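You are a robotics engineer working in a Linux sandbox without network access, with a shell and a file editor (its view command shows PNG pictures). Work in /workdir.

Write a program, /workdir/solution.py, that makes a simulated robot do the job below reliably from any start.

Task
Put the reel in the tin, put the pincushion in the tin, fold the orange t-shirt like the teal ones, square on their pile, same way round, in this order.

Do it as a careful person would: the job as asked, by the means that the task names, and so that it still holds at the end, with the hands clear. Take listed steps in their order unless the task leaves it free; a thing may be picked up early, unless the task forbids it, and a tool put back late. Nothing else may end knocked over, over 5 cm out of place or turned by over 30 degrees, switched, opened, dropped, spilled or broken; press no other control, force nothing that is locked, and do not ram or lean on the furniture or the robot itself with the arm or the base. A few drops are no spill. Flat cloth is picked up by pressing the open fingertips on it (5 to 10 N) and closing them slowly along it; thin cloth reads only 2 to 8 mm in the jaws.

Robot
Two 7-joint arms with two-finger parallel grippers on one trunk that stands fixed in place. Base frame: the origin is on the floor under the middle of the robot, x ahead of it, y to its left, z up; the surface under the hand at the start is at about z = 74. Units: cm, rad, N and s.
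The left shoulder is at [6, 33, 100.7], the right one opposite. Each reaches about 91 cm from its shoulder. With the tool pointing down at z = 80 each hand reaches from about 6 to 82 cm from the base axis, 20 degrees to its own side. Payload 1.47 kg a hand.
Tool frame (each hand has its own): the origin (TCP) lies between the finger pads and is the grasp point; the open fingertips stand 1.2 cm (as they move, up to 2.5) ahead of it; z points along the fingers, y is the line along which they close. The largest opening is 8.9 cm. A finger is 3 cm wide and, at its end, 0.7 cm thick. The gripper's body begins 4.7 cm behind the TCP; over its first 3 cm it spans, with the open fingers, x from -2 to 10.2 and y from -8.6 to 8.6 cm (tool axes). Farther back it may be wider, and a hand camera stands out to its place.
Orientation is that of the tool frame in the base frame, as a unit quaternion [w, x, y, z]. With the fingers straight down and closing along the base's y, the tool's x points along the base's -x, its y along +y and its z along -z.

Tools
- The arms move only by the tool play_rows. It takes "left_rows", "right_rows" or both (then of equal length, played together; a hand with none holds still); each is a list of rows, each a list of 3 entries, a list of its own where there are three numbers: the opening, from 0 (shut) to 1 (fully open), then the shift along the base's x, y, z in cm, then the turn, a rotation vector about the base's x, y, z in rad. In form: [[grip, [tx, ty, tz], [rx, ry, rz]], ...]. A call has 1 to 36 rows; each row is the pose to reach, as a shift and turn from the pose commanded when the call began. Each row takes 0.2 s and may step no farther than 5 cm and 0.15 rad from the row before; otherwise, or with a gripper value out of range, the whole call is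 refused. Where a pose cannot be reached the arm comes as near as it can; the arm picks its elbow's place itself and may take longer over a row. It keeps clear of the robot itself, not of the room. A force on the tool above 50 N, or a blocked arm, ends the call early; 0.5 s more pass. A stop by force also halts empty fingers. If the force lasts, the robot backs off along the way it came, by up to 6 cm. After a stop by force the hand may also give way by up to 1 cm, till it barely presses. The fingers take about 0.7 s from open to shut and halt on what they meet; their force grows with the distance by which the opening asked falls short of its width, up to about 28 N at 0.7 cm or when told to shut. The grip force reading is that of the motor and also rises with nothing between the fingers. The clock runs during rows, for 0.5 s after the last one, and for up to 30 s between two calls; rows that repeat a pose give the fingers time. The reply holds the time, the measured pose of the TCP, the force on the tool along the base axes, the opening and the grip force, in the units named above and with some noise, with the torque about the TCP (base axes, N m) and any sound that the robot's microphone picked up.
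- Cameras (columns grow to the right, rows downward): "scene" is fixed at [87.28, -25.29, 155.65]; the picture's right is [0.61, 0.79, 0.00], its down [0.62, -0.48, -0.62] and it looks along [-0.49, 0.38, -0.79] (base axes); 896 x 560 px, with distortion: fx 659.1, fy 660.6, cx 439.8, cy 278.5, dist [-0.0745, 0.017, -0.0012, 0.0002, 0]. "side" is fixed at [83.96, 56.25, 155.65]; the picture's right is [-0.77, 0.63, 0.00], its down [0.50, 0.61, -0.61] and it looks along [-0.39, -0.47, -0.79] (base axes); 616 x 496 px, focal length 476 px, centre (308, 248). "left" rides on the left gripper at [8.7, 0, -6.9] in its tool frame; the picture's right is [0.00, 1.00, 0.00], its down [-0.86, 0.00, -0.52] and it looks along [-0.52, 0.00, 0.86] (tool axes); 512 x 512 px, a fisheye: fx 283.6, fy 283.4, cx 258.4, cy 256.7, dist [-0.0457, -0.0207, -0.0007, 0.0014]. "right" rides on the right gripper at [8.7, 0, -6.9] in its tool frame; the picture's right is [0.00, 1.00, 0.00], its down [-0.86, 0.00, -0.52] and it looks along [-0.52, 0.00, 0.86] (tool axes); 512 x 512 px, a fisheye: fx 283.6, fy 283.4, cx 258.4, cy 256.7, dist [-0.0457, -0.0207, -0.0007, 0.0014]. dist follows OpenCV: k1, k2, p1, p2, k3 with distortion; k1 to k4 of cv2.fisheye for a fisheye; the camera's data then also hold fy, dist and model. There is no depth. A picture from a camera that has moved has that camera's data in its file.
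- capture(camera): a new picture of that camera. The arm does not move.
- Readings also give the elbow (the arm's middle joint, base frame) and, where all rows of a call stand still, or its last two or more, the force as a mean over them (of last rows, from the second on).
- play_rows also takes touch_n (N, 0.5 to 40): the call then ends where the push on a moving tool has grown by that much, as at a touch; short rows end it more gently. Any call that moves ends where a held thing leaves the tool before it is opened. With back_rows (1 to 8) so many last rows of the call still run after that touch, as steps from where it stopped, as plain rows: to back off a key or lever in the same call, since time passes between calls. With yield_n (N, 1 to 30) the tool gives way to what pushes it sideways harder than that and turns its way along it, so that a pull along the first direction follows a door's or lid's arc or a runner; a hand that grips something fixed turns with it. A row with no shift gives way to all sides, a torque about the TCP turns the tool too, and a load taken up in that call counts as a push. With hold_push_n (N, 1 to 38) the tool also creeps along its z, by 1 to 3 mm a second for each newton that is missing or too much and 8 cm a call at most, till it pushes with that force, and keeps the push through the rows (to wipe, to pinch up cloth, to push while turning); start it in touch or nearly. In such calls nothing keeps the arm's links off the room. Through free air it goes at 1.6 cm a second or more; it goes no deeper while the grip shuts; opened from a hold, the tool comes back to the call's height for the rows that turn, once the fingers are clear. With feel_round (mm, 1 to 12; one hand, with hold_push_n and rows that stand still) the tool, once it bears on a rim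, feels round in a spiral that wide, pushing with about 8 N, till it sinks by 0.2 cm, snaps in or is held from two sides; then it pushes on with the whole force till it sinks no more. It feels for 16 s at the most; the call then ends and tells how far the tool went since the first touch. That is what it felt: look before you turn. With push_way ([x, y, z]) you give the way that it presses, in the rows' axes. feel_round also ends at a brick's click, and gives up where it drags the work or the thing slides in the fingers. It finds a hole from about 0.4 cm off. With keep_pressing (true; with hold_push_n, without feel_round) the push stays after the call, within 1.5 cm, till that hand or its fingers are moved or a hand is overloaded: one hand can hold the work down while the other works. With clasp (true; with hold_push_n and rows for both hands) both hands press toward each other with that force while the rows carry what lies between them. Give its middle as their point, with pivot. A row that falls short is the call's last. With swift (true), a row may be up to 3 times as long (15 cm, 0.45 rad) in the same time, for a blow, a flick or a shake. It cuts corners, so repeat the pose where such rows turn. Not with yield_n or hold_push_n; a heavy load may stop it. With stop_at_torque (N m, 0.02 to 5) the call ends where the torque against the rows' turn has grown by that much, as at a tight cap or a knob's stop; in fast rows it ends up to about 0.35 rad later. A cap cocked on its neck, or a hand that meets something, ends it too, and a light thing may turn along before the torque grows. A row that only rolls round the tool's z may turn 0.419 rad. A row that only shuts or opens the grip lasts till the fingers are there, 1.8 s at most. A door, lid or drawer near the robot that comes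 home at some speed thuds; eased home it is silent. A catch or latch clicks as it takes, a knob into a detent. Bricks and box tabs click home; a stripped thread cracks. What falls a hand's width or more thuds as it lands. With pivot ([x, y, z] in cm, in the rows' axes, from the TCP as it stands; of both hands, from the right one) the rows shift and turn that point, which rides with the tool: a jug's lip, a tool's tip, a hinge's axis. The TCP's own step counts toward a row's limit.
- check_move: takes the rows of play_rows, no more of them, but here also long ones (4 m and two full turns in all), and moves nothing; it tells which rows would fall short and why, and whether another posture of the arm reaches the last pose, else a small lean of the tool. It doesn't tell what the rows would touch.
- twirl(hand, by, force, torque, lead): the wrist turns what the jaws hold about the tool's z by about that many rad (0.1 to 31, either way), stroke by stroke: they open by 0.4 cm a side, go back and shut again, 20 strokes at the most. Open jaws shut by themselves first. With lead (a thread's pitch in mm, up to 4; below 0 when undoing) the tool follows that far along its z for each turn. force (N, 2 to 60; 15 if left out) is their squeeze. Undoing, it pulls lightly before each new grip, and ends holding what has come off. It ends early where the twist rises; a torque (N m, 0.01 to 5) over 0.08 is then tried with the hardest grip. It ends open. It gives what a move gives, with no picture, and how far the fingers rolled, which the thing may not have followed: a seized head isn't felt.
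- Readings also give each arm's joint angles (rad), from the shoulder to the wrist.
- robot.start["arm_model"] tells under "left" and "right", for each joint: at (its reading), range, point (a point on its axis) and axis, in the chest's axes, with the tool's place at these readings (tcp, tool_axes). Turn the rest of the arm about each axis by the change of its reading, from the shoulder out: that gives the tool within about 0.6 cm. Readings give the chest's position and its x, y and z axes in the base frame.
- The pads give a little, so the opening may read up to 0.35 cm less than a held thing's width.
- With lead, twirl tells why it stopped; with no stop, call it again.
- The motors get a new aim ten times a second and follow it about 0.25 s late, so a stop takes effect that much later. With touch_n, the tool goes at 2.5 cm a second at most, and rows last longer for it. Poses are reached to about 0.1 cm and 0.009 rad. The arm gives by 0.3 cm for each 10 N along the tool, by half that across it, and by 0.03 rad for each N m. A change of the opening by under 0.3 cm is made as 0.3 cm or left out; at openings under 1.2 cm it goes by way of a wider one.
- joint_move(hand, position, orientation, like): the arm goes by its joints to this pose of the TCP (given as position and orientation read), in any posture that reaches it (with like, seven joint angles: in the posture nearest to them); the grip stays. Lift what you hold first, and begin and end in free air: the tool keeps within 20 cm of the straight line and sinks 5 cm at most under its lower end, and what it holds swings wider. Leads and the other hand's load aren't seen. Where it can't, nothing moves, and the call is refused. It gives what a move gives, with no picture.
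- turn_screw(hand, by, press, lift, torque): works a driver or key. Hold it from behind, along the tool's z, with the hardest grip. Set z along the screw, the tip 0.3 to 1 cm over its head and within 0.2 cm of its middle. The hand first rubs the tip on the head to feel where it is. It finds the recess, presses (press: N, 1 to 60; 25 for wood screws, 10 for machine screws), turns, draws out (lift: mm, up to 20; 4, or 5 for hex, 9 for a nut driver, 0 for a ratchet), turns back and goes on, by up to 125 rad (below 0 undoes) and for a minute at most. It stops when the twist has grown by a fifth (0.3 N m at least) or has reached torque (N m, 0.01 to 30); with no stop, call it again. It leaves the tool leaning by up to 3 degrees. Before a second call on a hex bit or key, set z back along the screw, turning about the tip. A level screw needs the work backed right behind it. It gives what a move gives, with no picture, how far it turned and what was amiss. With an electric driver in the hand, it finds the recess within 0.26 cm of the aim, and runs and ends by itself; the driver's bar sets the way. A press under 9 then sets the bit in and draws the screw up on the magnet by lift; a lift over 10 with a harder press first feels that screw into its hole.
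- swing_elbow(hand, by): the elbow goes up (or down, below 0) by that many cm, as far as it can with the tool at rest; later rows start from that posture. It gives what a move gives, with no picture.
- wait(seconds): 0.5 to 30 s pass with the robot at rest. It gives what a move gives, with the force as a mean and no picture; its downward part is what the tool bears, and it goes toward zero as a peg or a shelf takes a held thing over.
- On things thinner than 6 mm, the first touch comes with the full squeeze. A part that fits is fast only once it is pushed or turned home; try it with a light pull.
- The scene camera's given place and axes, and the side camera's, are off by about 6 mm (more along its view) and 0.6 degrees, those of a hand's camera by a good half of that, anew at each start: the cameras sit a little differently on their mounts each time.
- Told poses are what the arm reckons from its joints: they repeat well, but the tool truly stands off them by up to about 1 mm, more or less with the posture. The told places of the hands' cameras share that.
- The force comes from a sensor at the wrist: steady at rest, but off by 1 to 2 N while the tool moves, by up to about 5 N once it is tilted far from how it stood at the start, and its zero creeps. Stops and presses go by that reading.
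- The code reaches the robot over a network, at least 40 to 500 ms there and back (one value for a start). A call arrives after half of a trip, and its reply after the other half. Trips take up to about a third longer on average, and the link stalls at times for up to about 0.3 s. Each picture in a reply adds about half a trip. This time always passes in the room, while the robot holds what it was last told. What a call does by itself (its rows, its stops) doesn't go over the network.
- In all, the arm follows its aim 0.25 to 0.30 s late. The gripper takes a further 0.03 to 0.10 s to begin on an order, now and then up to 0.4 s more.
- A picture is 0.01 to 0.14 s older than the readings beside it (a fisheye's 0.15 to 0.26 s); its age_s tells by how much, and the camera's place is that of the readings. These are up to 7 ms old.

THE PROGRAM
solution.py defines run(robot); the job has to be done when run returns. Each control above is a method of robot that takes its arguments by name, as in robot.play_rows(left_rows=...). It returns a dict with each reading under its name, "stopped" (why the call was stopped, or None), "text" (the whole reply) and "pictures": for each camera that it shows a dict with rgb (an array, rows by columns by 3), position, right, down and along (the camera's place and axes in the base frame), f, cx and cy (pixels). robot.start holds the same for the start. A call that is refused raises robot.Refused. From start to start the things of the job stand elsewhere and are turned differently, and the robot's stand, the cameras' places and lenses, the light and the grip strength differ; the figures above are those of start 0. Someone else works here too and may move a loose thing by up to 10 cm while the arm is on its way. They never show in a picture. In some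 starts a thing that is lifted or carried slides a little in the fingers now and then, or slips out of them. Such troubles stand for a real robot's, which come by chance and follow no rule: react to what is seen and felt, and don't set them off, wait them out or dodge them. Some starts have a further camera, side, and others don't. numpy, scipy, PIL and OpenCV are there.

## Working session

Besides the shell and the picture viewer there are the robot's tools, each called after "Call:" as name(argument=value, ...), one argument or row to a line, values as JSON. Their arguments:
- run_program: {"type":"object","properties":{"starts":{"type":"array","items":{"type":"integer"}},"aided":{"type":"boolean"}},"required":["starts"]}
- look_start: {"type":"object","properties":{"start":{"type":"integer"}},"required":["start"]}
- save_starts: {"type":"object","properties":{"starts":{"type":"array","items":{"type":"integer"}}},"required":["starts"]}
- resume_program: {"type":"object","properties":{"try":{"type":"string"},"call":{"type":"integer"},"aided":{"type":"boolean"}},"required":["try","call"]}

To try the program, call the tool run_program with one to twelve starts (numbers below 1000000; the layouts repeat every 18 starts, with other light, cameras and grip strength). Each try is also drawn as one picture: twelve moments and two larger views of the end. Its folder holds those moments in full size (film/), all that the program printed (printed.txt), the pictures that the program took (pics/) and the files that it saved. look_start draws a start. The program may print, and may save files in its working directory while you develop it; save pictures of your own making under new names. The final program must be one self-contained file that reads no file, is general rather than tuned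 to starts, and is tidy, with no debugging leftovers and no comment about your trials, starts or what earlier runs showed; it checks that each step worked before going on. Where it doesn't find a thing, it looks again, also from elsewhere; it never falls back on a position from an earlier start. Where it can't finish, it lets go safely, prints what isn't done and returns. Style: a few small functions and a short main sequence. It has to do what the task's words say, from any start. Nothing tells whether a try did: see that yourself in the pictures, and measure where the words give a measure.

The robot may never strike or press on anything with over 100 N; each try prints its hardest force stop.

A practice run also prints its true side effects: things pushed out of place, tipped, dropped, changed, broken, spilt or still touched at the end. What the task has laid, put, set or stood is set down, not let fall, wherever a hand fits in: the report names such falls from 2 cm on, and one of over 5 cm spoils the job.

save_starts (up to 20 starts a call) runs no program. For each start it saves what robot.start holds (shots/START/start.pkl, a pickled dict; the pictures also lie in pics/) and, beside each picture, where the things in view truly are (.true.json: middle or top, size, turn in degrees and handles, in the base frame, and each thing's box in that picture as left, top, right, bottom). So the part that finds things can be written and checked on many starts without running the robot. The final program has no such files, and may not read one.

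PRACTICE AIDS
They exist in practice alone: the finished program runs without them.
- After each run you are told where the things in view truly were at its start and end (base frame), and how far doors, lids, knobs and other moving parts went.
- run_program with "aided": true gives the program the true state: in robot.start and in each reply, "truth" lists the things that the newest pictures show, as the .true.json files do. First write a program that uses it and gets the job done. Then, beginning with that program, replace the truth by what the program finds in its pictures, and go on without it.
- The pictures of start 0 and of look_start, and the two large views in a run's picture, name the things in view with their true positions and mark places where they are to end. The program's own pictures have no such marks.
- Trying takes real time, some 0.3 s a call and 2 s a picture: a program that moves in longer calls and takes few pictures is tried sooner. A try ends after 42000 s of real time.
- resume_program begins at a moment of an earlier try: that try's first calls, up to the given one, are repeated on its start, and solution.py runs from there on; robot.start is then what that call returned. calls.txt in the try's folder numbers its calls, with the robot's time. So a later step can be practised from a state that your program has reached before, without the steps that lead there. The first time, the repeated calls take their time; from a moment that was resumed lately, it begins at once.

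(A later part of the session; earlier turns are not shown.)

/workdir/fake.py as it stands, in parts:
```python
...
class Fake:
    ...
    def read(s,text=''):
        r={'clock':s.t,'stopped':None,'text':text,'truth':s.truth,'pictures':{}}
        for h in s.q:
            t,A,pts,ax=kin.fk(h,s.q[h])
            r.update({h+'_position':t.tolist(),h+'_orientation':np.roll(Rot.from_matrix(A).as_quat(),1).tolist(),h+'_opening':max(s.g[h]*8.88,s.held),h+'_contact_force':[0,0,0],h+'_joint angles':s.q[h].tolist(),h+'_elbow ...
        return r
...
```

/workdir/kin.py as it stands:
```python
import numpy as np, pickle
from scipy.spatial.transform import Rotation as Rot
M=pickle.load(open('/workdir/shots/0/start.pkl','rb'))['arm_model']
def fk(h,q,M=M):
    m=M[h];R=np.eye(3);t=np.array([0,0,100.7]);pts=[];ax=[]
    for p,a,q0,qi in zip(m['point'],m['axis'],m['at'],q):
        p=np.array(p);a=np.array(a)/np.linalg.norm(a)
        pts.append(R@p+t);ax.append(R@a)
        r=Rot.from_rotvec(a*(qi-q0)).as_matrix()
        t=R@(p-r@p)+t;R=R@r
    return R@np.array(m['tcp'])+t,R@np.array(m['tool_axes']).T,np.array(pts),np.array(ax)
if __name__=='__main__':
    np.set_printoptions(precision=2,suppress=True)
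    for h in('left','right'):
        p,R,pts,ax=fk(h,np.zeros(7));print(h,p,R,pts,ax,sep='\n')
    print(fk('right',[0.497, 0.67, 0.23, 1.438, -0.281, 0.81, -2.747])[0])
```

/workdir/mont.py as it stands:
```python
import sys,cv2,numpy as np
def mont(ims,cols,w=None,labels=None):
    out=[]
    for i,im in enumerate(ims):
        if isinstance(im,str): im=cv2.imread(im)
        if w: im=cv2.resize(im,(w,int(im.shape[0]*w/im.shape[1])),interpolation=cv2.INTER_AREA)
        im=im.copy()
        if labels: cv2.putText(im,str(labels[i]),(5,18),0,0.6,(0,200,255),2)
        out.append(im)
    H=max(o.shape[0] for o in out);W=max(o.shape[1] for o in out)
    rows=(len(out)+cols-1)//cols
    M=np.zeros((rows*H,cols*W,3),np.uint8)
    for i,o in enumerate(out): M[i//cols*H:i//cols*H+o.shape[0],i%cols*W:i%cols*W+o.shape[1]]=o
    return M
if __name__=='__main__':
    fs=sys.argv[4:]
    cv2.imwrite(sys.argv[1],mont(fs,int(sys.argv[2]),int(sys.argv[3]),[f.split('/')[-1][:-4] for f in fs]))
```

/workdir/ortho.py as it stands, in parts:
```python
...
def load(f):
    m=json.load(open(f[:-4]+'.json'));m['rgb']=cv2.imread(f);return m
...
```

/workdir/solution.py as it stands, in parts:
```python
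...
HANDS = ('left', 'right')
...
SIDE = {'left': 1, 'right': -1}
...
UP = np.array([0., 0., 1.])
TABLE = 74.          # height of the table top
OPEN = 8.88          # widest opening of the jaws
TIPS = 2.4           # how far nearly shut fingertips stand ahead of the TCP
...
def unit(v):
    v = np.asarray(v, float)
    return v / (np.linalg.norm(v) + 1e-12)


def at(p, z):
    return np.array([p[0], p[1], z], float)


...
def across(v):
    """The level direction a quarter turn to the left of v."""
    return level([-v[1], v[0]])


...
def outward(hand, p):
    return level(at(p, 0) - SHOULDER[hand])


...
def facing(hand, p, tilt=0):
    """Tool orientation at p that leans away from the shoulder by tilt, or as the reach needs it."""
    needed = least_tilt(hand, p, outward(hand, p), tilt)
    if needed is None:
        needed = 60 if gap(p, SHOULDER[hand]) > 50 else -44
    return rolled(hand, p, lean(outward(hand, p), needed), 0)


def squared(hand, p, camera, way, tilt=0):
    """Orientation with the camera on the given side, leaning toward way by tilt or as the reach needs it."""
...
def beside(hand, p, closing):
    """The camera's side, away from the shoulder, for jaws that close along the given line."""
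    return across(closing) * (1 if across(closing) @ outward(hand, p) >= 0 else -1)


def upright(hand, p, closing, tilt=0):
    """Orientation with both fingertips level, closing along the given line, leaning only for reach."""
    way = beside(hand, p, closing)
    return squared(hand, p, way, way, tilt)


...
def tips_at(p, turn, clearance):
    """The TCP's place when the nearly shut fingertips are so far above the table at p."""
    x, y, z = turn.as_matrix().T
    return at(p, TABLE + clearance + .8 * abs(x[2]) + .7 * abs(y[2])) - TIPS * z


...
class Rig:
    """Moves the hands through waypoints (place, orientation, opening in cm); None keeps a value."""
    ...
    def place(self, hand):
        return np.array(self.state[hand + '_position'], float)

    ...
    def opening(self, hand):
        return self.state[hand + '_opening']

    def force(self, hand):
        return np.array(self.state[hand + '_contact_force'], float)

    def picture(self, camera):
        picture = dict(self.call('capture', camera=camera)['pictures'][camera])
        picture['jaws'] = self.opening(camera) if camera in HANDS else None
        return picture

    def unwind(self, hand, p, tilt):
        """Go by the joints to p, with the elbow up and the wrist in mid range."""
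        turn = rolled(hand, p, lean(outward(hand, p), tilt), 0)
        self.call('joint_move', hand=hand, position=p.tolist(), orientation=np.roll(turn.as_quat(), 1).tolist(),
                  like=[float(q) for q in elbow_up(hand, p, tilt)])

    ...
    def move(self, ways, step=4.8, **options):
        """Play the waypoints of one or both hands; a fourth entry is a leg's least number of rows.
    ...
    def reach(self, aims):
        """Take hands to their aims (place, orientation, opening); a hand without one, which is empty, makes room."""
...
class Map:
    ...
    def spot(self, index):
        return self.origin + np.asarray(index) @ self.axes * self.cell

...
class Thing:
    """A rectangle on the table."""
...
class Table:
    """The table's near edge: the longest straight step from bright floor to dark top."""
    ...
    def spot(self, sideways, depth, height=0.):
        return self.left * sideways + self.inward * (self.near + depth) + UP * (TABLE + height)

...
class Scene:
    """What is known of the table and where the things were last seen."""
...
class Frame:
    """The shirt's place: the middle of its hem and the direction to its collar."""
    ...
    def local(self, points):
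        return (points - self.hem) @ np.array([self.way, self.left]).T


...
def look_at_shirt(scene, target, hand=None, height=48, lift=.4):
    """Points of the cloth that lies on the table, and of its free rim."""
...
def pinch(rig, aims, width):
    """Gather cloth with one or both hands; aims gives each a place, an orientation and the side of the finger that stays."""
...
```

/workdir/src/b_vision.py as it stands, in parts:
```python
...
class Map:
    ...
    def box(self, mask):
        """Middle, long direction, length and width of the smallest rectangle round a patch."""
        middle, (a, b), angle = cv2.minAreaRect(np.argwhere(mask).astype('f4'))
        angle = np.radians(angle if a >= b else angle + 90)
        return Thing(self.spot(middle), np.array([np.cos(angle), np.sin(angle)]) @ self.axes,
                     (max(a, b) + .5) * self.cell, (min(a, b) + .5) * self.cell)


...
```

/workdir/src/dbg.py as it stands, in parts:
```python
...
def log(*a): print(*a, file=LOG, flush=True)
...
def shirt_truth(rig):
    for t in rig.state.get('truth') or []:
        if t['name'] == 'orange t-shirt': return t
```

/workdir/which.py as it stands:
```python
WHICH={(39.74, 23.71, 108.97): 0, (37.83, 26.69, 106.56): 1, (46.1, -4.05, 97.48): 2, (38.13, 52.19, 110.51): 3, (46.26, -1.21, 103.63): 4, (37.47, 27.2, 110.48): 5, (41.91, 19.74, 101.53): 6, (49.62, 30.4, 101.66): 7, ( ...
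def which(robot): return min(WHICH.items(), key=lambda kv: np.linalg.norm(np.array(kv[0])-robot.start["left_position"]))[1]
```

```bash
cd /workdir; cat src/c_tin.py; cat dry.py; wc -l fake.py
```

```text
# ---------------------------------------------------------------- looking round

def overlook(hand, target, height):
    """A pose from which the hand's camera sees the target from about that far above."""
    way = outward(hand, target)
    for tilt in range(8, 71, 2):
        z, sight = lean(way, tilt), lean(way, tilt - 8)
        eye = at(target, TABLE) - sight * height
        p = eye - 8.7 * wrist_axes(hand, eye, z)[:, 0] + 6.9 * z
        p += way * max(0, 44 - gap(p, SHOULDER[hand]))
        if np.linalg.norm(wrist(hand, p, z)) < REACH:
            break
    return p, rolled(hand, p, z, 0)


class Scene:
    """What is known of the table and where the things were last seen."""

    def __init__(self, rig):
        self.rig, self.last, self.picture = rig, {}, None
        pictures = [dict(rig.state['pictures'][h], jaws=rig.opening(h)) for h in HANDS]
        for hand in HANDS:
            rig.unwind(hand, np.array([48., 27. * SIDE[hand], 108.]), 24)
        pictures = [rig.picture(h) for h in HANDS] + pictures
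        self.table = Table(pictures)
        for name in SEEN_AT:
            self.last[name] = next(filter(None, (see(name, p, self.table) for p in pictures)), None)

    def view(self, target, height, hand=None):
        """A picture of the target from above, taken by the given hand or else the nearer one."""
        hand = hand or nearest_hand(target)
        self.rig.reach({hand: overlook(hand, target, height)})
        self.picture = self.rig.picture(hand)
        return self.picture

    def find(self, name, hand=None):
        """Look closely at a thing where it was last seen; if it isn't there, search the table."""
        height = 40 if name in ('pile', 'shirt') else 30
        hands = [hand] if hand else HANDS
        lookouts = [(h, SHOULDER[h] + far * np.array([np.cos(a), np.sin(a), 0]))
                    for far in (60, 76) for a in (0, -.8, .6) for h in hands if a * SIDE[h] < .5 or h == 'right']
        for lookout in [None] + lookouts:
            if lookout:
                self.last[name] = see(name, self.view(lookout[1], 46, lookout[0]), self.table) or self.last[name]
            for _ in range(3):
                guess = self.last[name]
                if guess is None:
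                    break
                self.last[name] = thing = see(name, self.view(guess.middle, height, hand), self.table, guess.middle)
                if thing and gap(thing.middle, guess.middle) < 5:
                    return thing
        raise Failed(f'the {name} was not found')


# ---------------------------------------------------------------- reel and pincushion

WIDTH = {'reel': 3., 'pincushion': 4.2}


def standing(p, turn, clearance):
    """The TCP's place when the pads' ends are at p and the fingertips clear the table by so much."""
    z = turn.apply(UP)
    return at(p - 1.2 * z, TABLE + clearance - TIPS * z[2] + 1.5 * np.hypot(z[0], z[1]))


def tilt_of(turn):
    return np.degrees(np.arccos(np.clip(-turn.apply(UP)[2], -1, 1)))


def grips(name, thing, hand, picture):
    """Ways to take a thing as (orientation, width), those with free room and little lean first."""
    view = Map(picture, thing.middle, 9, .2)
    clutter = (view.saturation > .35) & (thing.distance(view.points) > .8)
    if name == 'reel':
        ways = [(across(thing.way), 3., 0), (thing.way, 4.4, 12)]
    else:
        ways = [(Rot.from_rotvec(UP * a).apply(across(outward(hand, thing.middle))), 4.2, 5 * abs(a))
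                for a in np.linspace(-1.5, 1.5, 9)]
    rated = []
    for closing, width, dislike in ways:
        turn = upright(hand, at(thing.middle, TABLE + 6), closing)
        if turn is not None:
            fingers = Thing(thing.middle, closing, width + 5, 3.6).distance(view.points) < 0
            rated.append((dislike + tilt_of(turn) + 8 * view.area(clutter & fingers), turn, width))
    return [r[1:] for r in sorted(rated, key=lambda r: r[0])]


def holds(rig, hand, width):
    return abs(rig.opening(hand) - width) < 1.6


def pick(rig, scene, name, hand):
    """Take the reel or the pincushion; returns its width in the jaws and the tool's lean, or None."""
    thing = scene.find(name, hand)
    ways = grips(name, thing, hand, rig.picture(hand))
    if not ways:
        return None
    turn, width = ways[0]
    p = standing(thing.middle, turn, .4)
    rig.reach({hand: (p + 7 * UP, turn, width + 2.2)})
    again = see(name, rig.picture(hand), scene.table, thing.middle)
    if again and gap(again.middle, thing.middle) > 1.5:
        scene.last[name] = again
        return None
    rig.move({hand: (p, turn, None)}, step=2, touch_n=6)
    if rig.place(hand)[2] < p[2] + .8:
        rig.move({hand: (None, None, 0, 2)})
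    if rig.jaws[hand] or not holds(rig, hand, width):
        rig.move({hand: [(None, None, width + 2.2), (p + 10 * UP, None, None)]})
        return None
    rig.move({hand: (p + 10 * UP, None, None)}, step=2.5)
    return width, tilt_of(turn)


def set_down(rig, hand, spot, turn, floor, width):
    """Lower what the hand holds until it stands on the floor at spot, let go and rise."""
    p = standing(spot, turn, floor + .4)
    rig.reach({hand: (p + 8 * UP, turn)})
    if holds(rig, hand, width):
        rig.move({hand: (p + 3.5 * UP, turn, None)}, step=2.5)
        rig.move({hand: (p - .3 * UP, turn, None)}, step=1, touch_n=3)
        rig.move({hand: [(None, None, width + 1.4, 3), (p + 10 * UP, None, None)]}, step=2.5)
    rig.move({hand: (None, None, OPEN)})


def free_spot(scene, hand):
    """A clear place on the table that both hands reach, for passing a thing on."""
    spots = np.array([scene.table.spot(s, d) for s in range(-50, 51, 2) for d in range(6, 30, 2)])
    room = np.min([t.distance(spots) for t in scene.last.values() if t], axis=0)
    far = [max(gap(p, SHOULDER[OTHER[hand]]), gap(p, SHOULDER[hand])) for p in spots]
    return spots[np.argmin(far + 10 * np.maximum(7 - room, 0))]


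def slot(scene, name, tin):
    """The place in the tin for a thing: in the half that the other thing leaves free."""
    other = scene.last['reel' if name == 'pincushion' else 'pincushion']
    inside = other and tin.distance(other.middle) < 0
    halves = [tin.middle + sign * 2.9 * tin.way for sign in (1, -1)]
    return max(halves, key=lambda p: gap(p, other.middle) if inside else -np.linalg.norm(p[:2]))


def put_in_tin(rig, scene, name):
    for _ in range(8):
        tin = scene.find('tin')
        thing = scene.find(name)
        if tin.distance(thing.middle) < -1:
            return
        hand = nearest_hand(thing.middle, tin.middle)
        passing = max(gap(t.middle, SHOULDER[hand]) for t in (thing, tin)) > 78
        hand = nearest_hand(thing.middle) if passing else hand
        passing = passing and hand != nearest_hand(tin.middle)
        held = pick(rig, scene, name, hand)
        if not held:
            rig.move({hand: (None, None, OPEN)})
            continue
        width, tilt = held
        if passing:
            spot = free_spot(scene, hand)
            closings, floor = [across(outward(hand, spot))], 0
        else:
            tin = scene.find('tin', hand)
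            spot, closings, floor = slot(scene, name, tin), [across(tin.way), tin.way], .4
        turns = [upright(hand, at(spot, TABLE + 8), c, tilt) for c in closings]
        turn = min((t for t in turns if t is not None), key=lambda t: tilt_of(t) // 12)
        set_down(rig, hand, spot, turn, floor, width)
        scene.last[name] = Thing(spot, tin.way, 4, 4)
    raise Failed(f'the {name} could not be put in the tin')

import sys,os,pickle,numpy as np
sys.path.insert(0,'/workdir');os.makedirs('/tmp/dry',exist_ok=True);os.chdir('/tmp/dry')
from fake import Fake
import json,glob
L=pickle.load(open('/workdir/layouts.pkl','rb'))
src=open('/workdir/solution.py').read()
for i in map(int,sys.argv[1:]):
    G={};exec(compile(src,'solution.py','exec'),G);o=L[i];R=Fake(i)
    tb=G['Table'].__new__(G['Table']);tb.inward=o['inward'];tb.near=o['near'];tb.left=G['across'](tb.inward);G['Table']=lambda p:tb
    things={n:G['Thing'](*o[n]) for n in('tin','pile')};G['put_in_tin']=lambda *a:None
    sh=[t for f in glob.glob(f'/workdir/shots/{i}/pics/*.true.json') for t in json.load(open(f))['things'] if t['name'].startswith('orange')][0]
    things['shirt']=G['Thing'](np.array(sh['centre']),tb.inward,20,20)
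    def find(s,n,hand=None): s.last.update(things);s.view(things[n].middle,40,hand);return things[n]
    G['Scene'].find=find;G['see']=lambda *a,**k:None
    st=G['slide_tin']
    def slide(rig,scene,goal): st(rig,scene,goal);print('slide',(goal-things['tin'].middle).round(1));things['tin'].middle=goal
    G['slide_tin']=slide
    def ff(scene,toward=None):
        if toward is not None: return S['lane'].spot(34,0),toward
        scene.find('shirt');s=np.array(sh['own_corners'][3]);w=G['level'](s-sh['centre']);return G['at'](s,75)-w*.5,w
    G['find_flap']=ff
    S={'poly':np.array(sh['corners']),'f':None,'top':None};R.paint=lambda:[(S['poly'],(200,100,40))]
    G['lowest_tip0']=G['lowest_tip']
    def lt(rig,top):
        S['top']=top;S['poly']=[top,top+[-5,8,-30],top+[-1,-1,-39],top+[3,-8,-30]];t=G['lowest_tip0'](rig,top)
        if os.environ.get('V'):print('tip err',(t-S['poly'][2]).round(1))
        return t
    G['lowest_tip']=lt
    la=G['look_at_shirt'];H=G['HALF'];cl=G['choose_lane']
    def choose(scene): S['lane']=cl(scene);return S['lane']
    G['choose_lane']=choose
    def look(scene,target,*a,**k):
        who=sys._getframe(1).f_code.co_name;lane=S['lane'];h=H
        S['f']=G['Frame'](lane.spot(23 if who[:4]=='pull' else 0,.5),lane.way+.03*lane.left)
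        if who=='fold_sides' and k: h=np.array([(0,9),(43,9.3),(41,0)])
        if who=='transfer':
            h=np.array([(20,9),(42,9.3),(41,0)])
            if sys._getframe(1).f_locals['V'][4]=='C':h=np.array([(0,9),(22,9.3),(21,0)])
        S['poly']=[S['f'].spot(a,b)+[0,0,.6] for a,b in np.concatenate([h,h[-2::-1]*(1,-1)])];return la(scene,target,*a,**k)
    G['look_at_shirt']=look
    def T(rig):
        f=S['f']
        if f is None:
            t=S['top'] if S['top'] is not None else np.zeros(3);return np.array([t+9,t+[7,-5,-43],t+[-1,-1,-39],G['HANG']]),t
        return np.array([f.spot(0,-16),f.spot(0,16),f.spot(30,25),f.spot(30,-25)]),f.spot(40,0)
    G['T']=T
    G['run'](R);G['LOG'].flush();print('==',i,'t',round(R.t))
    prev=''
    for l in open('log.txt'):
        if '!!' in l: print(prev[:62],l.strip()[5:170])
        elif l[0]!='#' and 'TEXT' not in l and os.environ.get('V'): print(l.strip())
        prev=l
72 fake.py
```

```bash
cd /workdir; mkdir -p old; cp exp.py old/exp009.py; cat fake.py | head -72 | cut -c1-200; python3 - <<'E'
import cv2,glob
from mont import mont
fs=sorted(glob.glob('/workdir/runs/009_start7/c*_scene.png'))[-8:]
cv2.imwrite('/workdir/view/b.png',mont(fs,4,400,[f[23:-10] for f in fs]))
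E
```

```text
"""offline stand-in: DLS IK, synthetic pictures of flat polygons"""
import numpy as np, pickle, cv2, copy
from scipy.spatial.transform import Rotation as Rot
import kin
LIM=np.array(kin.M['left']['range'])
def ik(h,q,p,R,iters=12):
    q=np.array(q,float)
    for i in range(iters):
        t,A,pts,ax=kin.fk(h,q)
        e=np.r_[(p-t)/100,.3*Rot.from_matrix(R@A.T).as_rotvec()]
        J=np.r_[np.cross(ax,(t-pts)/100).T,.3*ax.T]
        Ji=J.T@np.linalg.inv(J@J.T+2e-4*np.eye(6))
        g=np.zeros(7);g[2]=-.03*q[2]
        near=np.maximum(q-(LIM[:,1]-.4),0)+np.minimum(q-(LIM[:,0]+.4),0);g-=.3*near
        d=Ji@e+(np.eye(7)-Ji@J)@g
        q=np.clip(q+d*min(1,.25/abs(d).max()),LIM[:,0],LIM[:,1])
        if i>2 and np.linalg.norm(e)<5e-4:break
    t,A,pts,ax=kin.fk(h,q)
    return q,np.linalg.norm(t-p),Rot.from_matrix(R@A.T).magnitude()
def seg(a,b,c,d):
    s=np.linspace(0,1,9)[:,None];P=a+(b-a)*s;Q=c+(d-c)*s
    return np.linalg.norm(P[:,None]-Q[None],axis=-1).min()
def links(h,q):
    t,A,pts,ax=kin.fk(h,q);w=t-24.7*A[:,2]-7.6*(pts[6]-pts[5]-((pts[6]-pts[5])@A[:,2])*A[:,2])/7.6
    el=pts[3];f=t-24.7*A[:,2]
    return [(pts[1],el,6),(el,pts[5],5),(pts[5],f,5),(f,t-6*A[:,2],5.5),(t-6*A[:,2],t,2.5),(t-7*A[:,2],t-7*A[:,2]+10*A[:,0],2.5)]
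class Fake:
    class Refused(Exception):pass
    def __init__(s,i,verbose=True):
        D=pickle.load(open(f'/workdir/shots/{i}/start.pkl','rb'));s.start=D;s.v=verbose
        s.q={h:np.array(D[h+'_joint angles']) for h in('left','right')};s.g={h:1. for h in s.q};s.t=0;s.held=.3;s.paint=None;s.truth=None;s.bad=[]
        s.cmd={h:kin.fk(h,s.q[h])[:2] for h in s.q}
    def read(s,text=''):
        r={'clock':s.t,'stopped':None,'text':text,'truth':s.truth,'pictures':{}}
        for h in s.q:
            t,A,pts,ax=kin.fk(h,s.q[h])
            r.update({h+'_position':t.tolist(),h+'_orientation':np.roll(Rot.from_matrix(A).as_quat(),1).tolist(),h+'_opening':max(s.g[h]*8.88,s.held),h+'_contact_force':[0,0,0],h+'_joint angles':s.q[h
        return r
    def play_rows(s,left_rows=None,right_rows=None,**o):
        rows={h:r for h,r in(('left',left_rows),('right',right_rows)) if r};n=len(next(iter(rows.values())));assert 1<=n<=36 and all(len(r)==n for r in rows.values())
        base=dict(s.cmd);msg=[];Q={h:[] for h in rows};dmin=99;k3=3 if o.get('swift') else 1
        for k in range(n):
            for h,r in rows.items():
                g,d,w=r[k];p=base[h][0]+d;R=Rot.from_rotvec(w).as_matrix()@base[h][1]
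                assert np.linalg.norm(p-s.cmd[h][0])<=5.001*k3,'step';assert Rot.from_matrix(R@s.cmd[h][1].T).magnitude()<=.1501*k3,'turn'
                q,ep,er=ik(h,s.q[h],p,R,25);jump=abs(q-s.q[h]).max();s.q[h]=q;s.cmd[h]=(p,R);s.g[h]=g;Q[h].append(q)
                if ep>.5 or er>.04:msg.append(f'{h} short row {k} {ep:.1f} {er:.2f}')
                if jump>.5:msg.append(f'{h} jump {jump:.1f} row {k}')
            A,B=links('left',s.q['left']),links('right',s.q['right'])
            dmin=min(dmin,min(seg(a,b,c,d)-r1-r2 for a,b,r1 in A for c,d,r2 in B))
        s.t+=.2*n+.5
        if msg and __import__('os').environ.get('Q'): print({h:np.round(Q[h],1) for h in Q})
        for h in rows:
            q=np.array(Q[h])
            if abs(q[:,2]).max()>.8 or q[:,3].max()>2.8 or q[:,5].min()<-1 or abs(q[:,4]).max()>1.5 or abs(q[:,6]).max()>2.7:
                msg.append(f'{h} q3 {abs(q[:,2]).max():.1f} q4 {q[:,3].max():.2f} q5 {abs(q[:,4]).max():.1f} q6 {q[:,5].min():.1f} q7 {abs(q[:,6]).max():.1f}')
        if dmin<4:msg.append(f'arms {dmin:.0f}')
        return s.read('\n'.join('!! '+m for m in msg[:2]+msg[2:][-2:]))
    def joint_move(s,hand,position,orientation,like=None):
        R=Rot.from_quat(np.roll(orientation,-1)).as_matrix();s.q[hand]=ik(hand,like,np.array(position),R,50)[0];s.cmd[hand]=(np.array(position),R);s.t+=3;return s.read()
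    def swing_elbow(s,hand,by): s.t+=1;return s.read('!! swing')
    def wait(s,seconds): s.t+=seconds;return s.read()
    def capture(s,camera):
        c=dict(s.start['pictures'][camera])
        if camera in s.q:
            t,A,_,_=kin.fk(camera,s.q[camera]);c.update(position=(t+A@[8.7,0,-6.9]).tolist(),right=(A@[0,1,0]).tolist(),down=(A@[-.857,0,-.515]).tolist(),along=(A@[-.515,0,.857]).tolist())
        im=np.full_like(c['rgb'],70)
        from cam import project
        for P,col in (s.paint() if s.paint else []):
            P=np.array(P,float);P=np.concatenate([np.linspace(a,b,12) for a,b in zip(P,np.roll(P,-1,0))]);u,v=project(c,P);ok=u>-900
            if ok.sum()>2:cv2.fillPoly(im,[np.stack([u,v],1)[ok].round().astype('i4')],col)
        c['rgb']=im;return {'pictures':{camera:c},'truth':s.truth,'text':''}
```

View /workdir/view/b.png

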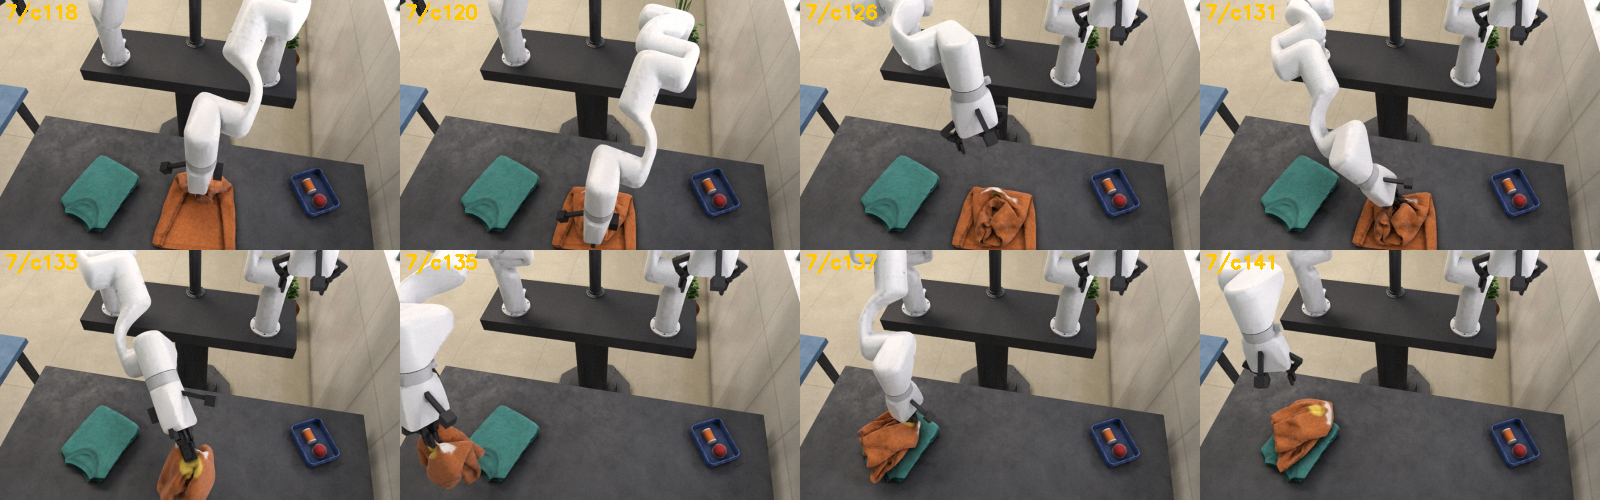

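```bash
cd /workdir; cat > res.py <<'E'

# ---- resume harness
import os
def T(rig):
    rig.picture('scene'); t = shirt_truth(rig)
    return (np.array(t['own_corners']), np.array(t['neck'])) if t else (None, None)
def claim():
    if os.environ.get('VAR'): return int(os.environ['VAR'])
    for k in range(99):
        try: os.mkdir(f'/workdir/claims/{k}'); return k
        except FileExistsError: pass
def known_scene(rig, layout):
    o = pickle.load(open('/workdir/layouts.pkl','rb'))[layout]
    scene = Scene.__new__(Scene); scene.rig = rig; scene.picture = None
    tb = scene.table = Table.__new__(Table); tb.inward = o['inward']; tb.near = o['near']; tb.left = across(tb.inward)
    scene.last = {n: Thing(*o[n]) for n in ('tin','pile')}; scene.last['shirt'] = None
    return scene
E
cat > exp.py <<'E'
VAR = [('two', 'side', 2.5), ('one', 'side', .8), ('two', 'corner', 1.)]
def run(robot):
    rig = Rig(robot); k = claim(); V = VAR[k % len(VAR)]; log('variant', k, V, time.time()); print(k, V, time.strftime('%X'))
    scene = known_scene(rig, 7); scene.last['tin'].middle = np.array([56.4, 51.4, 75.7])
    try: job(rig, scene, V)
    except Failed as e: print(e)
    print(time.strftime('%X'))
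def strip_frame(cloth, frame, stations=(4, 12, 20, 28, 35)):
    q = frame.local(cloth); mid = [(lambda y: (y.max()+y.min())/2)(q[abs(q[:,0]-a) < 1.5][:,1]) for a in stations]
    k, c = np.polyfit(stations, mid, 1); frame = Frame(frame.spot(0, c), frame.way+k*frame.left)
    q = frame.local(cloth); frame = Frame(frame.spot(q[abs(q[:,1]) < 3][:,0].min(), 0), frame.way); q = frame.local(cloth)
    log('STRIP', frame.hem.round(1), frame.way.round(2), q[:,0].max().round(1), [float(np.ptp(q[abs(q[:,0]-a) < 1][:,1]).round(1)) for a in stations])
    return frame, q
def press_drag(rig, h, p, closing, shift, force=4., width=OPEN):
    R = upright(h, p+5*UP, closing); low = tips_at(p, R, .1) + R.apply(UP)*1.2*(width/OPEN)**2
    rig.reach({h: (low+5*UP, R, width)}); f0 = rig.force(h)[2]
    rig.move({h: (low+1.5*UP, None, None)}); rig.move({h: (low-1*UP, None, None)}, step=.5, touch_n=force*.6)
    z = rig.place(h)[2] - (force - (rig.force(h)[2]-f0))/22
    rig.move({h: [(at(low, z), None, None), (at(low+shift, z), None, None)]}, step=1.5); T(rig)
    rig.move({h: (rig.place(h)+6*UP, None, None)})
def fold_across(rig, scene, frame, q, V):
    d = -frame.way; g = 3.; top = q[:,0].max(); fold = top-22.5+.6
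    sides = {h: -SIDE[h]*6.8 for h in HANDS} if V[0] == 'two' else {'left': 0}
    a = {h: q[abs(q[:,1]-s) < 1.][:,0].max()-g for h, s in sides.items()}; pull = 14 if V[0] == 'two' else 0
    def turn_at(h, p): return squared(h, p, scene.table.left*SIDE[h] - d*(scene.table.left@d)*SIDE[h], outward(h,p)) or facing(h,p)
    start = {h: frame.spot(a[h], s) for h, s in sides.items()}; log('grip at', a, 'fold', fold)
    ok = pinch(rig, {h: (p, turn_at(h, p+5*UP), d) for h, p in start.items()}, g+1.8); log('cross', ok, [rig.opening(h) for h in sides]); T(rig)
    W = {}
    for h, s in sides.items():
        p0, p1 = frame.spot(a[h]+pull, s), frame.spot(2*fold-a[h]+1.2+pull, s); H = 9 if V[0] == 'two' else 4.5
        if pull: p0 = p0+d*2.5; path = [(start[h], 2), (p0, 9), (p0+(p1-p0)*.25, 13), (p0+(p1-p0)*.7, H), (p1, 2.6)]
        else: path = [(p0+d*1, 2.5), (p0+d*5, H), (p0+(p1-p0)*.4, H), (p0+(p1-p0)*.8, H), (p1, 2.6)]
        W[h] = [(lambda R: (tips_at(p, R, c), R, None))(turn_at(h, at(p, TABLE+c+TIPS))) for p, c in path]
    rig.move({h: w[:3] for h, w in W.items()}, step=3.2); T(rig)
    rig.move({h: w[3:] for h, w in W.items()}, step=3.2); T(rig)
    rig.move({h: [(None,None,3.), (w[-1][0]+d*4.5-UP*.4,None,None,3), (w[-1][0]+d*5+UP*9,None,None)] for h, w in W.items()}, step=3.6)
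    return frame.spot(fold+pull-11, 0), d
def bundle(rig, scene, target, way, hand, lift=1.2, tag='BUNDLE'):
    cloth, rim = look_at_shirt(scene, target, hand, 36, lift); T(rig)
    (x, y), (a, b), ang = cv2.minAreaRect(cloth[:, :2].astype('f4'))
    axes = [np.array([np.cos(t), np.sin(t), 0]) for t in np.radians(ang+np.arange(4)*90)]; way = max(axes, key=lambda w: w@way)
    q = Frame(at((x, y), TABLE), way).local(cloth); B = Thing(at((x, y), TABLE), way, np.ptp(q[:,0]), np.ptp(q[:,1]))
    log(tag, B.middle.round(1), way.round(2), 'size', round(B.length,1), round(B.width,1), 'fill', round(len(cloth)*.04/B.length/B.width, 2))
    return B, cloth
def transfer(rig, scene, B, cloth, V):
    pile = scene.last['pile']; h = 'right'; g = 3.; right, pr = -across(B.way), -across(pile.way)
    q = Frame(B.middle, B.way).local(cloth)
    if V[1] == 'side':
        e = -q[abs(q[:,0]) < 2][:,1].min(); p = B.middle+right*(e-g); out0, out1 = right, pr; goal = pile.middle+pr*(e-g)
    else:
        out0 = unit(right*B.width+B.way*B.length); out1 = unit(pr*B.width+pile.way*B.length); g = 4.5
        e = ((cloth-B.middle)@out0).max(); p = B.middle+out0*(e-g); goal = pile.middle+out1*(e-g)
    cam = beside(h, goal, out1); sg = np.sign(cam@across(out1))
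    def pose(p, c, out):
        R = squared(h, at(p, TABLE+c+TIPS), across(out)*sg, across(out)*sg) or squared(h, at(p, TABLE+c+TIPS), across(out)*sg, outward(h, p))
        return tips_at(p, R, c), R, None
    ok = pinch(rig, {h: (p, pose(p, 3, out0)[1], -out0)}, g+2); log('bundle grip', ok, rig.opening(h)); T(rig)
    c = 4.2+V[2]; run_in = 2*e-g+4
    entry = goal-out1*run_in
    W = [pose(p+(entry-p)*.3, c, unit(out0+out1)), pose(entry, c+1, out1), pose(goal-out1*run_in*.55, c, out1), pose(goal, 5.2, out1)]
    rig.move({h: W[:2]}, step=2.5); T(rig); rig.move({h: W[2:3]}, step=2.5); T(rig); rig.move({h: W[3:]}, step=2.5); T(rig)
    end = W[-1][0]
    rig.move({h: [(None,None,4.), (end+out1*2+UP*1.5,None,None,2), (end+out1*3+UP*10,None,None)]}, step=3)
    B, cloth = bundle(rig, scene, pile.middle, pile.way, h, 5.5, 'END'); log('pile', pile.middle.round(1), pile.way.round(2))
def job(rig, scene, V):
    frame = Frame((82.1, 16.5), (-1, -.04, 0))
    press_drag(rig, 'left', frame.spot(12, 0), frame.left, -frame.way*6+scene.table.left*0)
    cloth, rim = look_at_shirt(scene, frame.spot(17, 0), 'left', 42, 1.); T(rig)
    frame, q = strip_frame(cloth, frame)
    mid, way = fold_across(rig, scene, frame, q, V)
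    B, cloth = bundle(rig, scene, mid, way, 'right')
    transfer(rig, scene, B, cloth, V)
E
cat > build.sh <<'E'
#!/bin/bash
# build.sh exp|res|dbg|final
cd /workdir
if [ "$1" = exp ]; then cat src/[a-y]_*.py src/dbg.py which.py res.py exp.py > solution.py; rm -rf claims; mkdir claims; chmod 777 claims
elif [ "$1" = dbg ]; then cat src/[a-z]_*.py src/dbg.py > solution.py
else cat src/[a-z]_*.py > solution.py; fi
python3 -c "import ast;ast.parse(open('/workdir/solution.py').read())"
E
./build.sh exp
cat > dryres.py <<'E'
"""dry run of a resume experiment: SHAPES are painted in turn at each look"""
import sys,os,numpy as np
sys.path.insert(0,'/workdir');os.makedirs('/tmp/dry',exist_ok=True);os.chdir('/tmp/dry')
from fake import Fake
def rect(c,w,L,W):
    c=np.array([*c,75.]);w=np.array([*w,0.]);l=np.array([-w[1],w[0],0]);return [c+a*L/2*w+b*W/2*l for a,b in((1,1),(1,-1),(-1,-1),(-1,1))]
lay=int(sys.argv[1]);shapes=eval(sys.argv[2])
for v in sys.argv[3:]:
    os.environ['VAR']=v;G={};exec(compile(open('/workdir/solution.py').read(),'solution.py','exec'),G);R=Fake(lay)
    rig=G['Rig'](R)
    for h in('left','right'): rig.unwind(h,np.array([48.,27*G['SIDE'][h],108]),24)
    R.start=dict(R.start,**{k:x for k,x in R.read().items() if k!='pictures'})
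    for h in('left','right'):R.start[h+'_finger_force']=0
    it=iter(shapes);la=G['look_at_shirt'];S={}
    def look(*a,**k):
        S['p']=rect(*next(it,shapes[-1]));R.paint=lambda:[(S['p'],(200,100,40))];return la(*a,**k)
    G['look_at_shirt']=look;G['run'](R);G['LOG'].flush();prev=''
    for l in open('log.txt'):
        if '!!' in l: print(prev[:62],l.strip()[5:170])
        elif l[0]!='#' and 'TEXT' not in l: print(l.strip()[:150])
        prev=l
    print('t',round(R.t))
E
python3 dryres.py 7 "[((67,16),(1,0),43,20),((64,16),(1,0),22,20),((69,-16),(.94,-.34),22,20)]" 0 1 2 2>&1 | head -60
```

```text
0 ('two', 'side', 2.5) 04:07:54
04:07:55
variant 0 ('two', 'side', 2.5) 1798603674.818679
STRIP [88.7 16.1 74. ] [-1.  0.  0.] 43.2 [20.2, 20.2, 20.2, 20.2, 20.2]
grip at {'left': np.float64(40.20077912759113), 'right': np.float64(40.199697699690546)} fold 21.300938161105933
#10 play_ 16 ['pinch:890', 'fold_across:993'] t=18.7 r=0 L[46. ['!! arms 3']
#11 play_ 3 ['pinch:892', 'fold_across:993'] t=19.8 r=0 L[46.1 ['!! arms 3']
#12 play_ 4 ['pinch:897', 'fold_across:993'] t=21.1 r=0 L[48.5 ['!! arms 3']
cross True [0.3, 0.3]
#14 play_ 9 ['fold_across:1000', 'job:1036'] t=23.4 r=0 L[45.5 ['!! arms 2']
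#16 play_ 9 ['fold_across:1001', 'job:1036'] t=25.7 r=0 L[71.1 ['!! arms 3']
BUNDLE [64.1 16.1 74. ] [1. 0. 0.] size 22.2 20.0 fill 1.01
bundle grip True 0.3
END [ 69.1 -15.9  74. ] [ 0.94 -0.34  0.  ] size 19.5 17.8 fill 0.99
pile [ 69.1 -16.2  77.1] [ 0.94 -0.34  0.  ]
t 46
1 ('one', 'side', 0.8) 04:07:55
04:07:56
variant 1 ('one', 'side', 0.8) 1798603675.7890387
STRIP [88.7 16.1 74. ] [-1.  0.  0.] 43.2 [20.2, 20.2, 20.2, 20.2, 20.2]
grip at {'left': np.float64(40.20023841364084)} fold 21.300938161105933
cross True [0.3]
BUNDLE [64.2 16.1 74. ] [ 1. -0.  0.] size 22.0 20.0 fill 0.94
bundle grip True 0.3
END [ 69.1 -15.9  74. ] [ 0.94 -0.34  0.  ] size 19.5 17.8 fill 0.99
pile [ 69.1 -16.2  77.1] [ 0.94 -0.34  0.  ]
t 45
2 ('two', 'corner', 1.0) 04:07:56
04:07:57
variant 2 ('two', 'corner', 1.0) 1798603676.4217827
STRIP [88.7 16.1 74. ] [-1.  0.  0.] 43.2 [20.2, 20.2, 20.2, 20.2, 20.2]
grip at {'left': np.float64(40.20077912759113), 'right': np.float64(40.199697699690546)} fold 21.300938161105933
#10 play_ 16 ['pinch:890', 'fold_across:993'] t=18.7 r=0 L[46. ['!! arms 3']
#11 play_ 3 ['pinch:892', 'fold_across:993'] t=19.8 r=0 L[46.1 ['!! arms 3']
#12 play_ 4 ['pinch:897', 'fold_across:993'] t=21.1 r=0 L[48.5 ['!! arms 3']
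cross True [0.3, 0.3]
#14 play_ 9 ['fold_across:1000', 'job:1036'] t=23.4 r=0 L[45.5 ['!! arms 2']
#16 play_ 9 ['fold_across:1001', 'job:1036'] t=25.7 r=0 L[71.1 ['!! arms 3']
BUNDLE [64.1 16.1 74. ] [1. 0. 0.] size 22.2 20.0 fill 1.01
bundle grip True 0.3
END [ 69.1 -15.9  74. ] [ 0.94 -0.34  0.  ] size 19.5 17.8 fill 0.99
pile [ 69.1 -16.2  77.1] [ 0.94 -0.34  0.  ]
t 47
```

Call:
resume_program(
  try="009_start7",
  call=110,
  aided=true,
)

```text
start 7: the program ran to its end; ended at 237 s after 36 calls; force stops 0; side effects: none; picture: runs/010_start7/film.png
truly, at the start (base frame, cm): reel middle [51.0, 28.7, 75.5], turned 43.0 degrees; mending tin top [54.7, 47.5, 74.4], turned -63.0 degrees; pincushion middle [48.4, -28.3, 75.6], turned -25.0 degrees; orange t-shirt middle [62.7, 9.2, 76.6], its own corners (two of the hem, then the upper outer ends) [[64.4, 8.4, 74.1], [61.3, 14.3, 74.1], [59.2, 18.0, 74.5], [68.9, 1.5, 74.1]], the middle of its top edge [63.2, 20.7, 74.1], 24% lying open; tin middle [54.7, 47.5, 75.7], turned -63.0 degrees; folded teal t-shirt middle [69.1, -16.2, 77.1], turned -110.0 degrees; folded teal t-shirt middle [69.6, -16.9, 75.0], turned -113.0 degrees
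truly, at the end (base frame, cm): reel middle [54.7, 49.9, 75.9], turned -63.0 degrees; mending tin top [56.4, 51.4, 74.4], turned -63.0 degrees; pincushion middle [59.1, 53.2, 76.0], turned 58.0 degrees; orange t-shirt middle [67.4, -13.7, 78.1], its own corners (two of the hem, then the upper outer ends) [[81.7, -12.4, 75.7], [76.4, -24.0, 79.7], [62.7, -9.5, 77.7], [67.4, -13.6, 78.8]], the middle of its top edge [75.5, -18.3, 79.7], 29% lying open; folded teal t-shirt middle [67.8, -21.2, 77.1], turned -97.0 degrees; folded teal t-shirt middle [68.8, -20.3, 75.0], turned -107.0 degrees
0 ('two', 'side', 2.5) 04:42:50
04:59:09
```

Call:
resume_program(
  try="009_start7",
  call=110,
  aided=true,
)

```text
start 7: the program ran to its end; ended at 233 s after 35 calls; force stops 0; side effects: none; picture: runs/011_start7/film.png
truly, at the start (base frame, cm): reel middle [51.0, 28.7, 75.5], turned 43.0 degrees; mending tin top [54.7, 47.5, 74.4], turned -63.0 degrees; pincushion middle [48.4, -28.3, 75.6], turned -25.0 degrees; orange t-shirt middle [62.7, 9.2, 76.6], its own corners (two of the hem, then the upper outer ends) [[64.4, 8.4, 74.1], [61.3, 14.3, 74.1], [59.2, 18.0, 74.5], [68.9, 1.5, 74.1]], the middle of its top edge [63.2, 20.7, 74.1], 24% lying open; tin middle [54.7, 47.5, 75.7], turned -63.0 degrees; folded teal t-shirt middle [69.1, -16.2, 77.1], turned -110.0 degrees; folded teal t-shirt middle [69.6, -16.9, 75.0], turned -113.0 degrees
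truly, at the end (base frame, cm): reel middle [54.7, 49.9, 75.9], turned -63.0 degrees; mending tin top [56.4, 51.4, 74.4], turned -63.0 degrees; pincushion middle [59.1, 53.2, 76.0], turned 58.0 degrees; orange t-shirt middle [64.7, -13.5, 76.4], its own corners (two of the hem, then the upper outer ends) [[80.3, -9.6, 74.9], [75.7, -19.0, 77.3], [63.2, -9.8, 75.6], [62.9, -12.6, 75.5]], the middle of its top edge [71.7, -16.1, 77.9], 30% lying open; folded teal t-shirt middle [67.2, -26.7, 75.0], turned -104.0 degrees; folded teal t-shirt middle [66.3, -32.7, 77.1], turned -92.0 degrees
1 ('one', 'side', 0.8) 05:01:11
05:17:01
```

```bash
cd /workdir
cat > seq.py <<'E'
"""seq.py out run cols width [x0 y0 x1 y1]: all pictures of a run in order"""
import sys,glob,cv2
from mont import mont
out,run,cols,w=sys.argv[1:5];box=list(map(int,sys.argv[5:9]))
fs=sorted(glob.glob(f'/workdir/runs/{run}/c*.png'));ims=[];labs=[];w=int(w)
for f in fs:
    im=cv2.imread(f)
    if 'scene' in f:
        if box: im=im[box[1]:box[3],box[0]:box[2]]
    else:
        im=im[40:360,56:456]
    ims.append(im);labs.append(f.split('/')[-1][:6])
cv2.imwrite(out,mont(ims,int(cols),w,labs))
E
for r in 010 011; do grep -vE "^#" runs/${r}_start7/log.txt | cut -c1-160; done; python3 seq.py view/a.png 010_start7 5 380 130 200 630 560;  python3 seq.py view/b.png 011_start7 5 380 130 200 630 560
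```

```text
variant 0 ('two', 'side', 2.5) 1798605770.5667014
   TEXT ["stopped in row 5 (left hand): the force on the tool changed by as much as was asked; the commanded pose now lies on the row's line, as far along as th
STRIP [87.2 16.8 74. ] [-1.   -0.03  0.  ] 43.8 [22.3, 21.6, 20.4, 19.3, 19.1]
grip at {'left': np.float64(39.77107860832146), 'right': np.float64(40.764457732134545)} fold 21.935097410327323
cross True [0.64, 0.31]
BUNDLE [64.4 16.  74. ] [1.   0.01 0.  ] size 23.2 23.5 fill 0.8
bundle grip True 0.53
END [ 69.1 -15.4  74. ] [ 0.93 -0.36  0.  ] size 21.6 19.2 fill 0.78
pile [ 69.1 -16.2  77.1] [ 0.94 -0.34  0.  ]
variant 1 ('one', 'side', 0.8) 1798606871.477357
   TEXT ["stopped in row 5 (left hand): the force on the tool changed by as much as was asked; the commanded pose now lies on the row's line, as far along as th
STRIP [87.6 16.8 74. ] [-1.   -0.03  0.  ] 44.2 [22.4, 21.6, 20.4, 19.6, 19.1]
grip at {'left': np.float64(39.51713043035676)} fold 22.3036615672697
cross True [0.36]
BUNDLE [78.7 16.1 74. ] [ 1. -0.  0.] size 24.0 23.6 fill 0.83
bundle grip True 0.31
END [ 67.9 -14.9  74. ] [ 0.97 -0.23  0.  ] size 21.2 19.9 fill 0.75
pile [ 69.1 -16.2  77.1] [ 0.94 -0.34  0.  ]
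```

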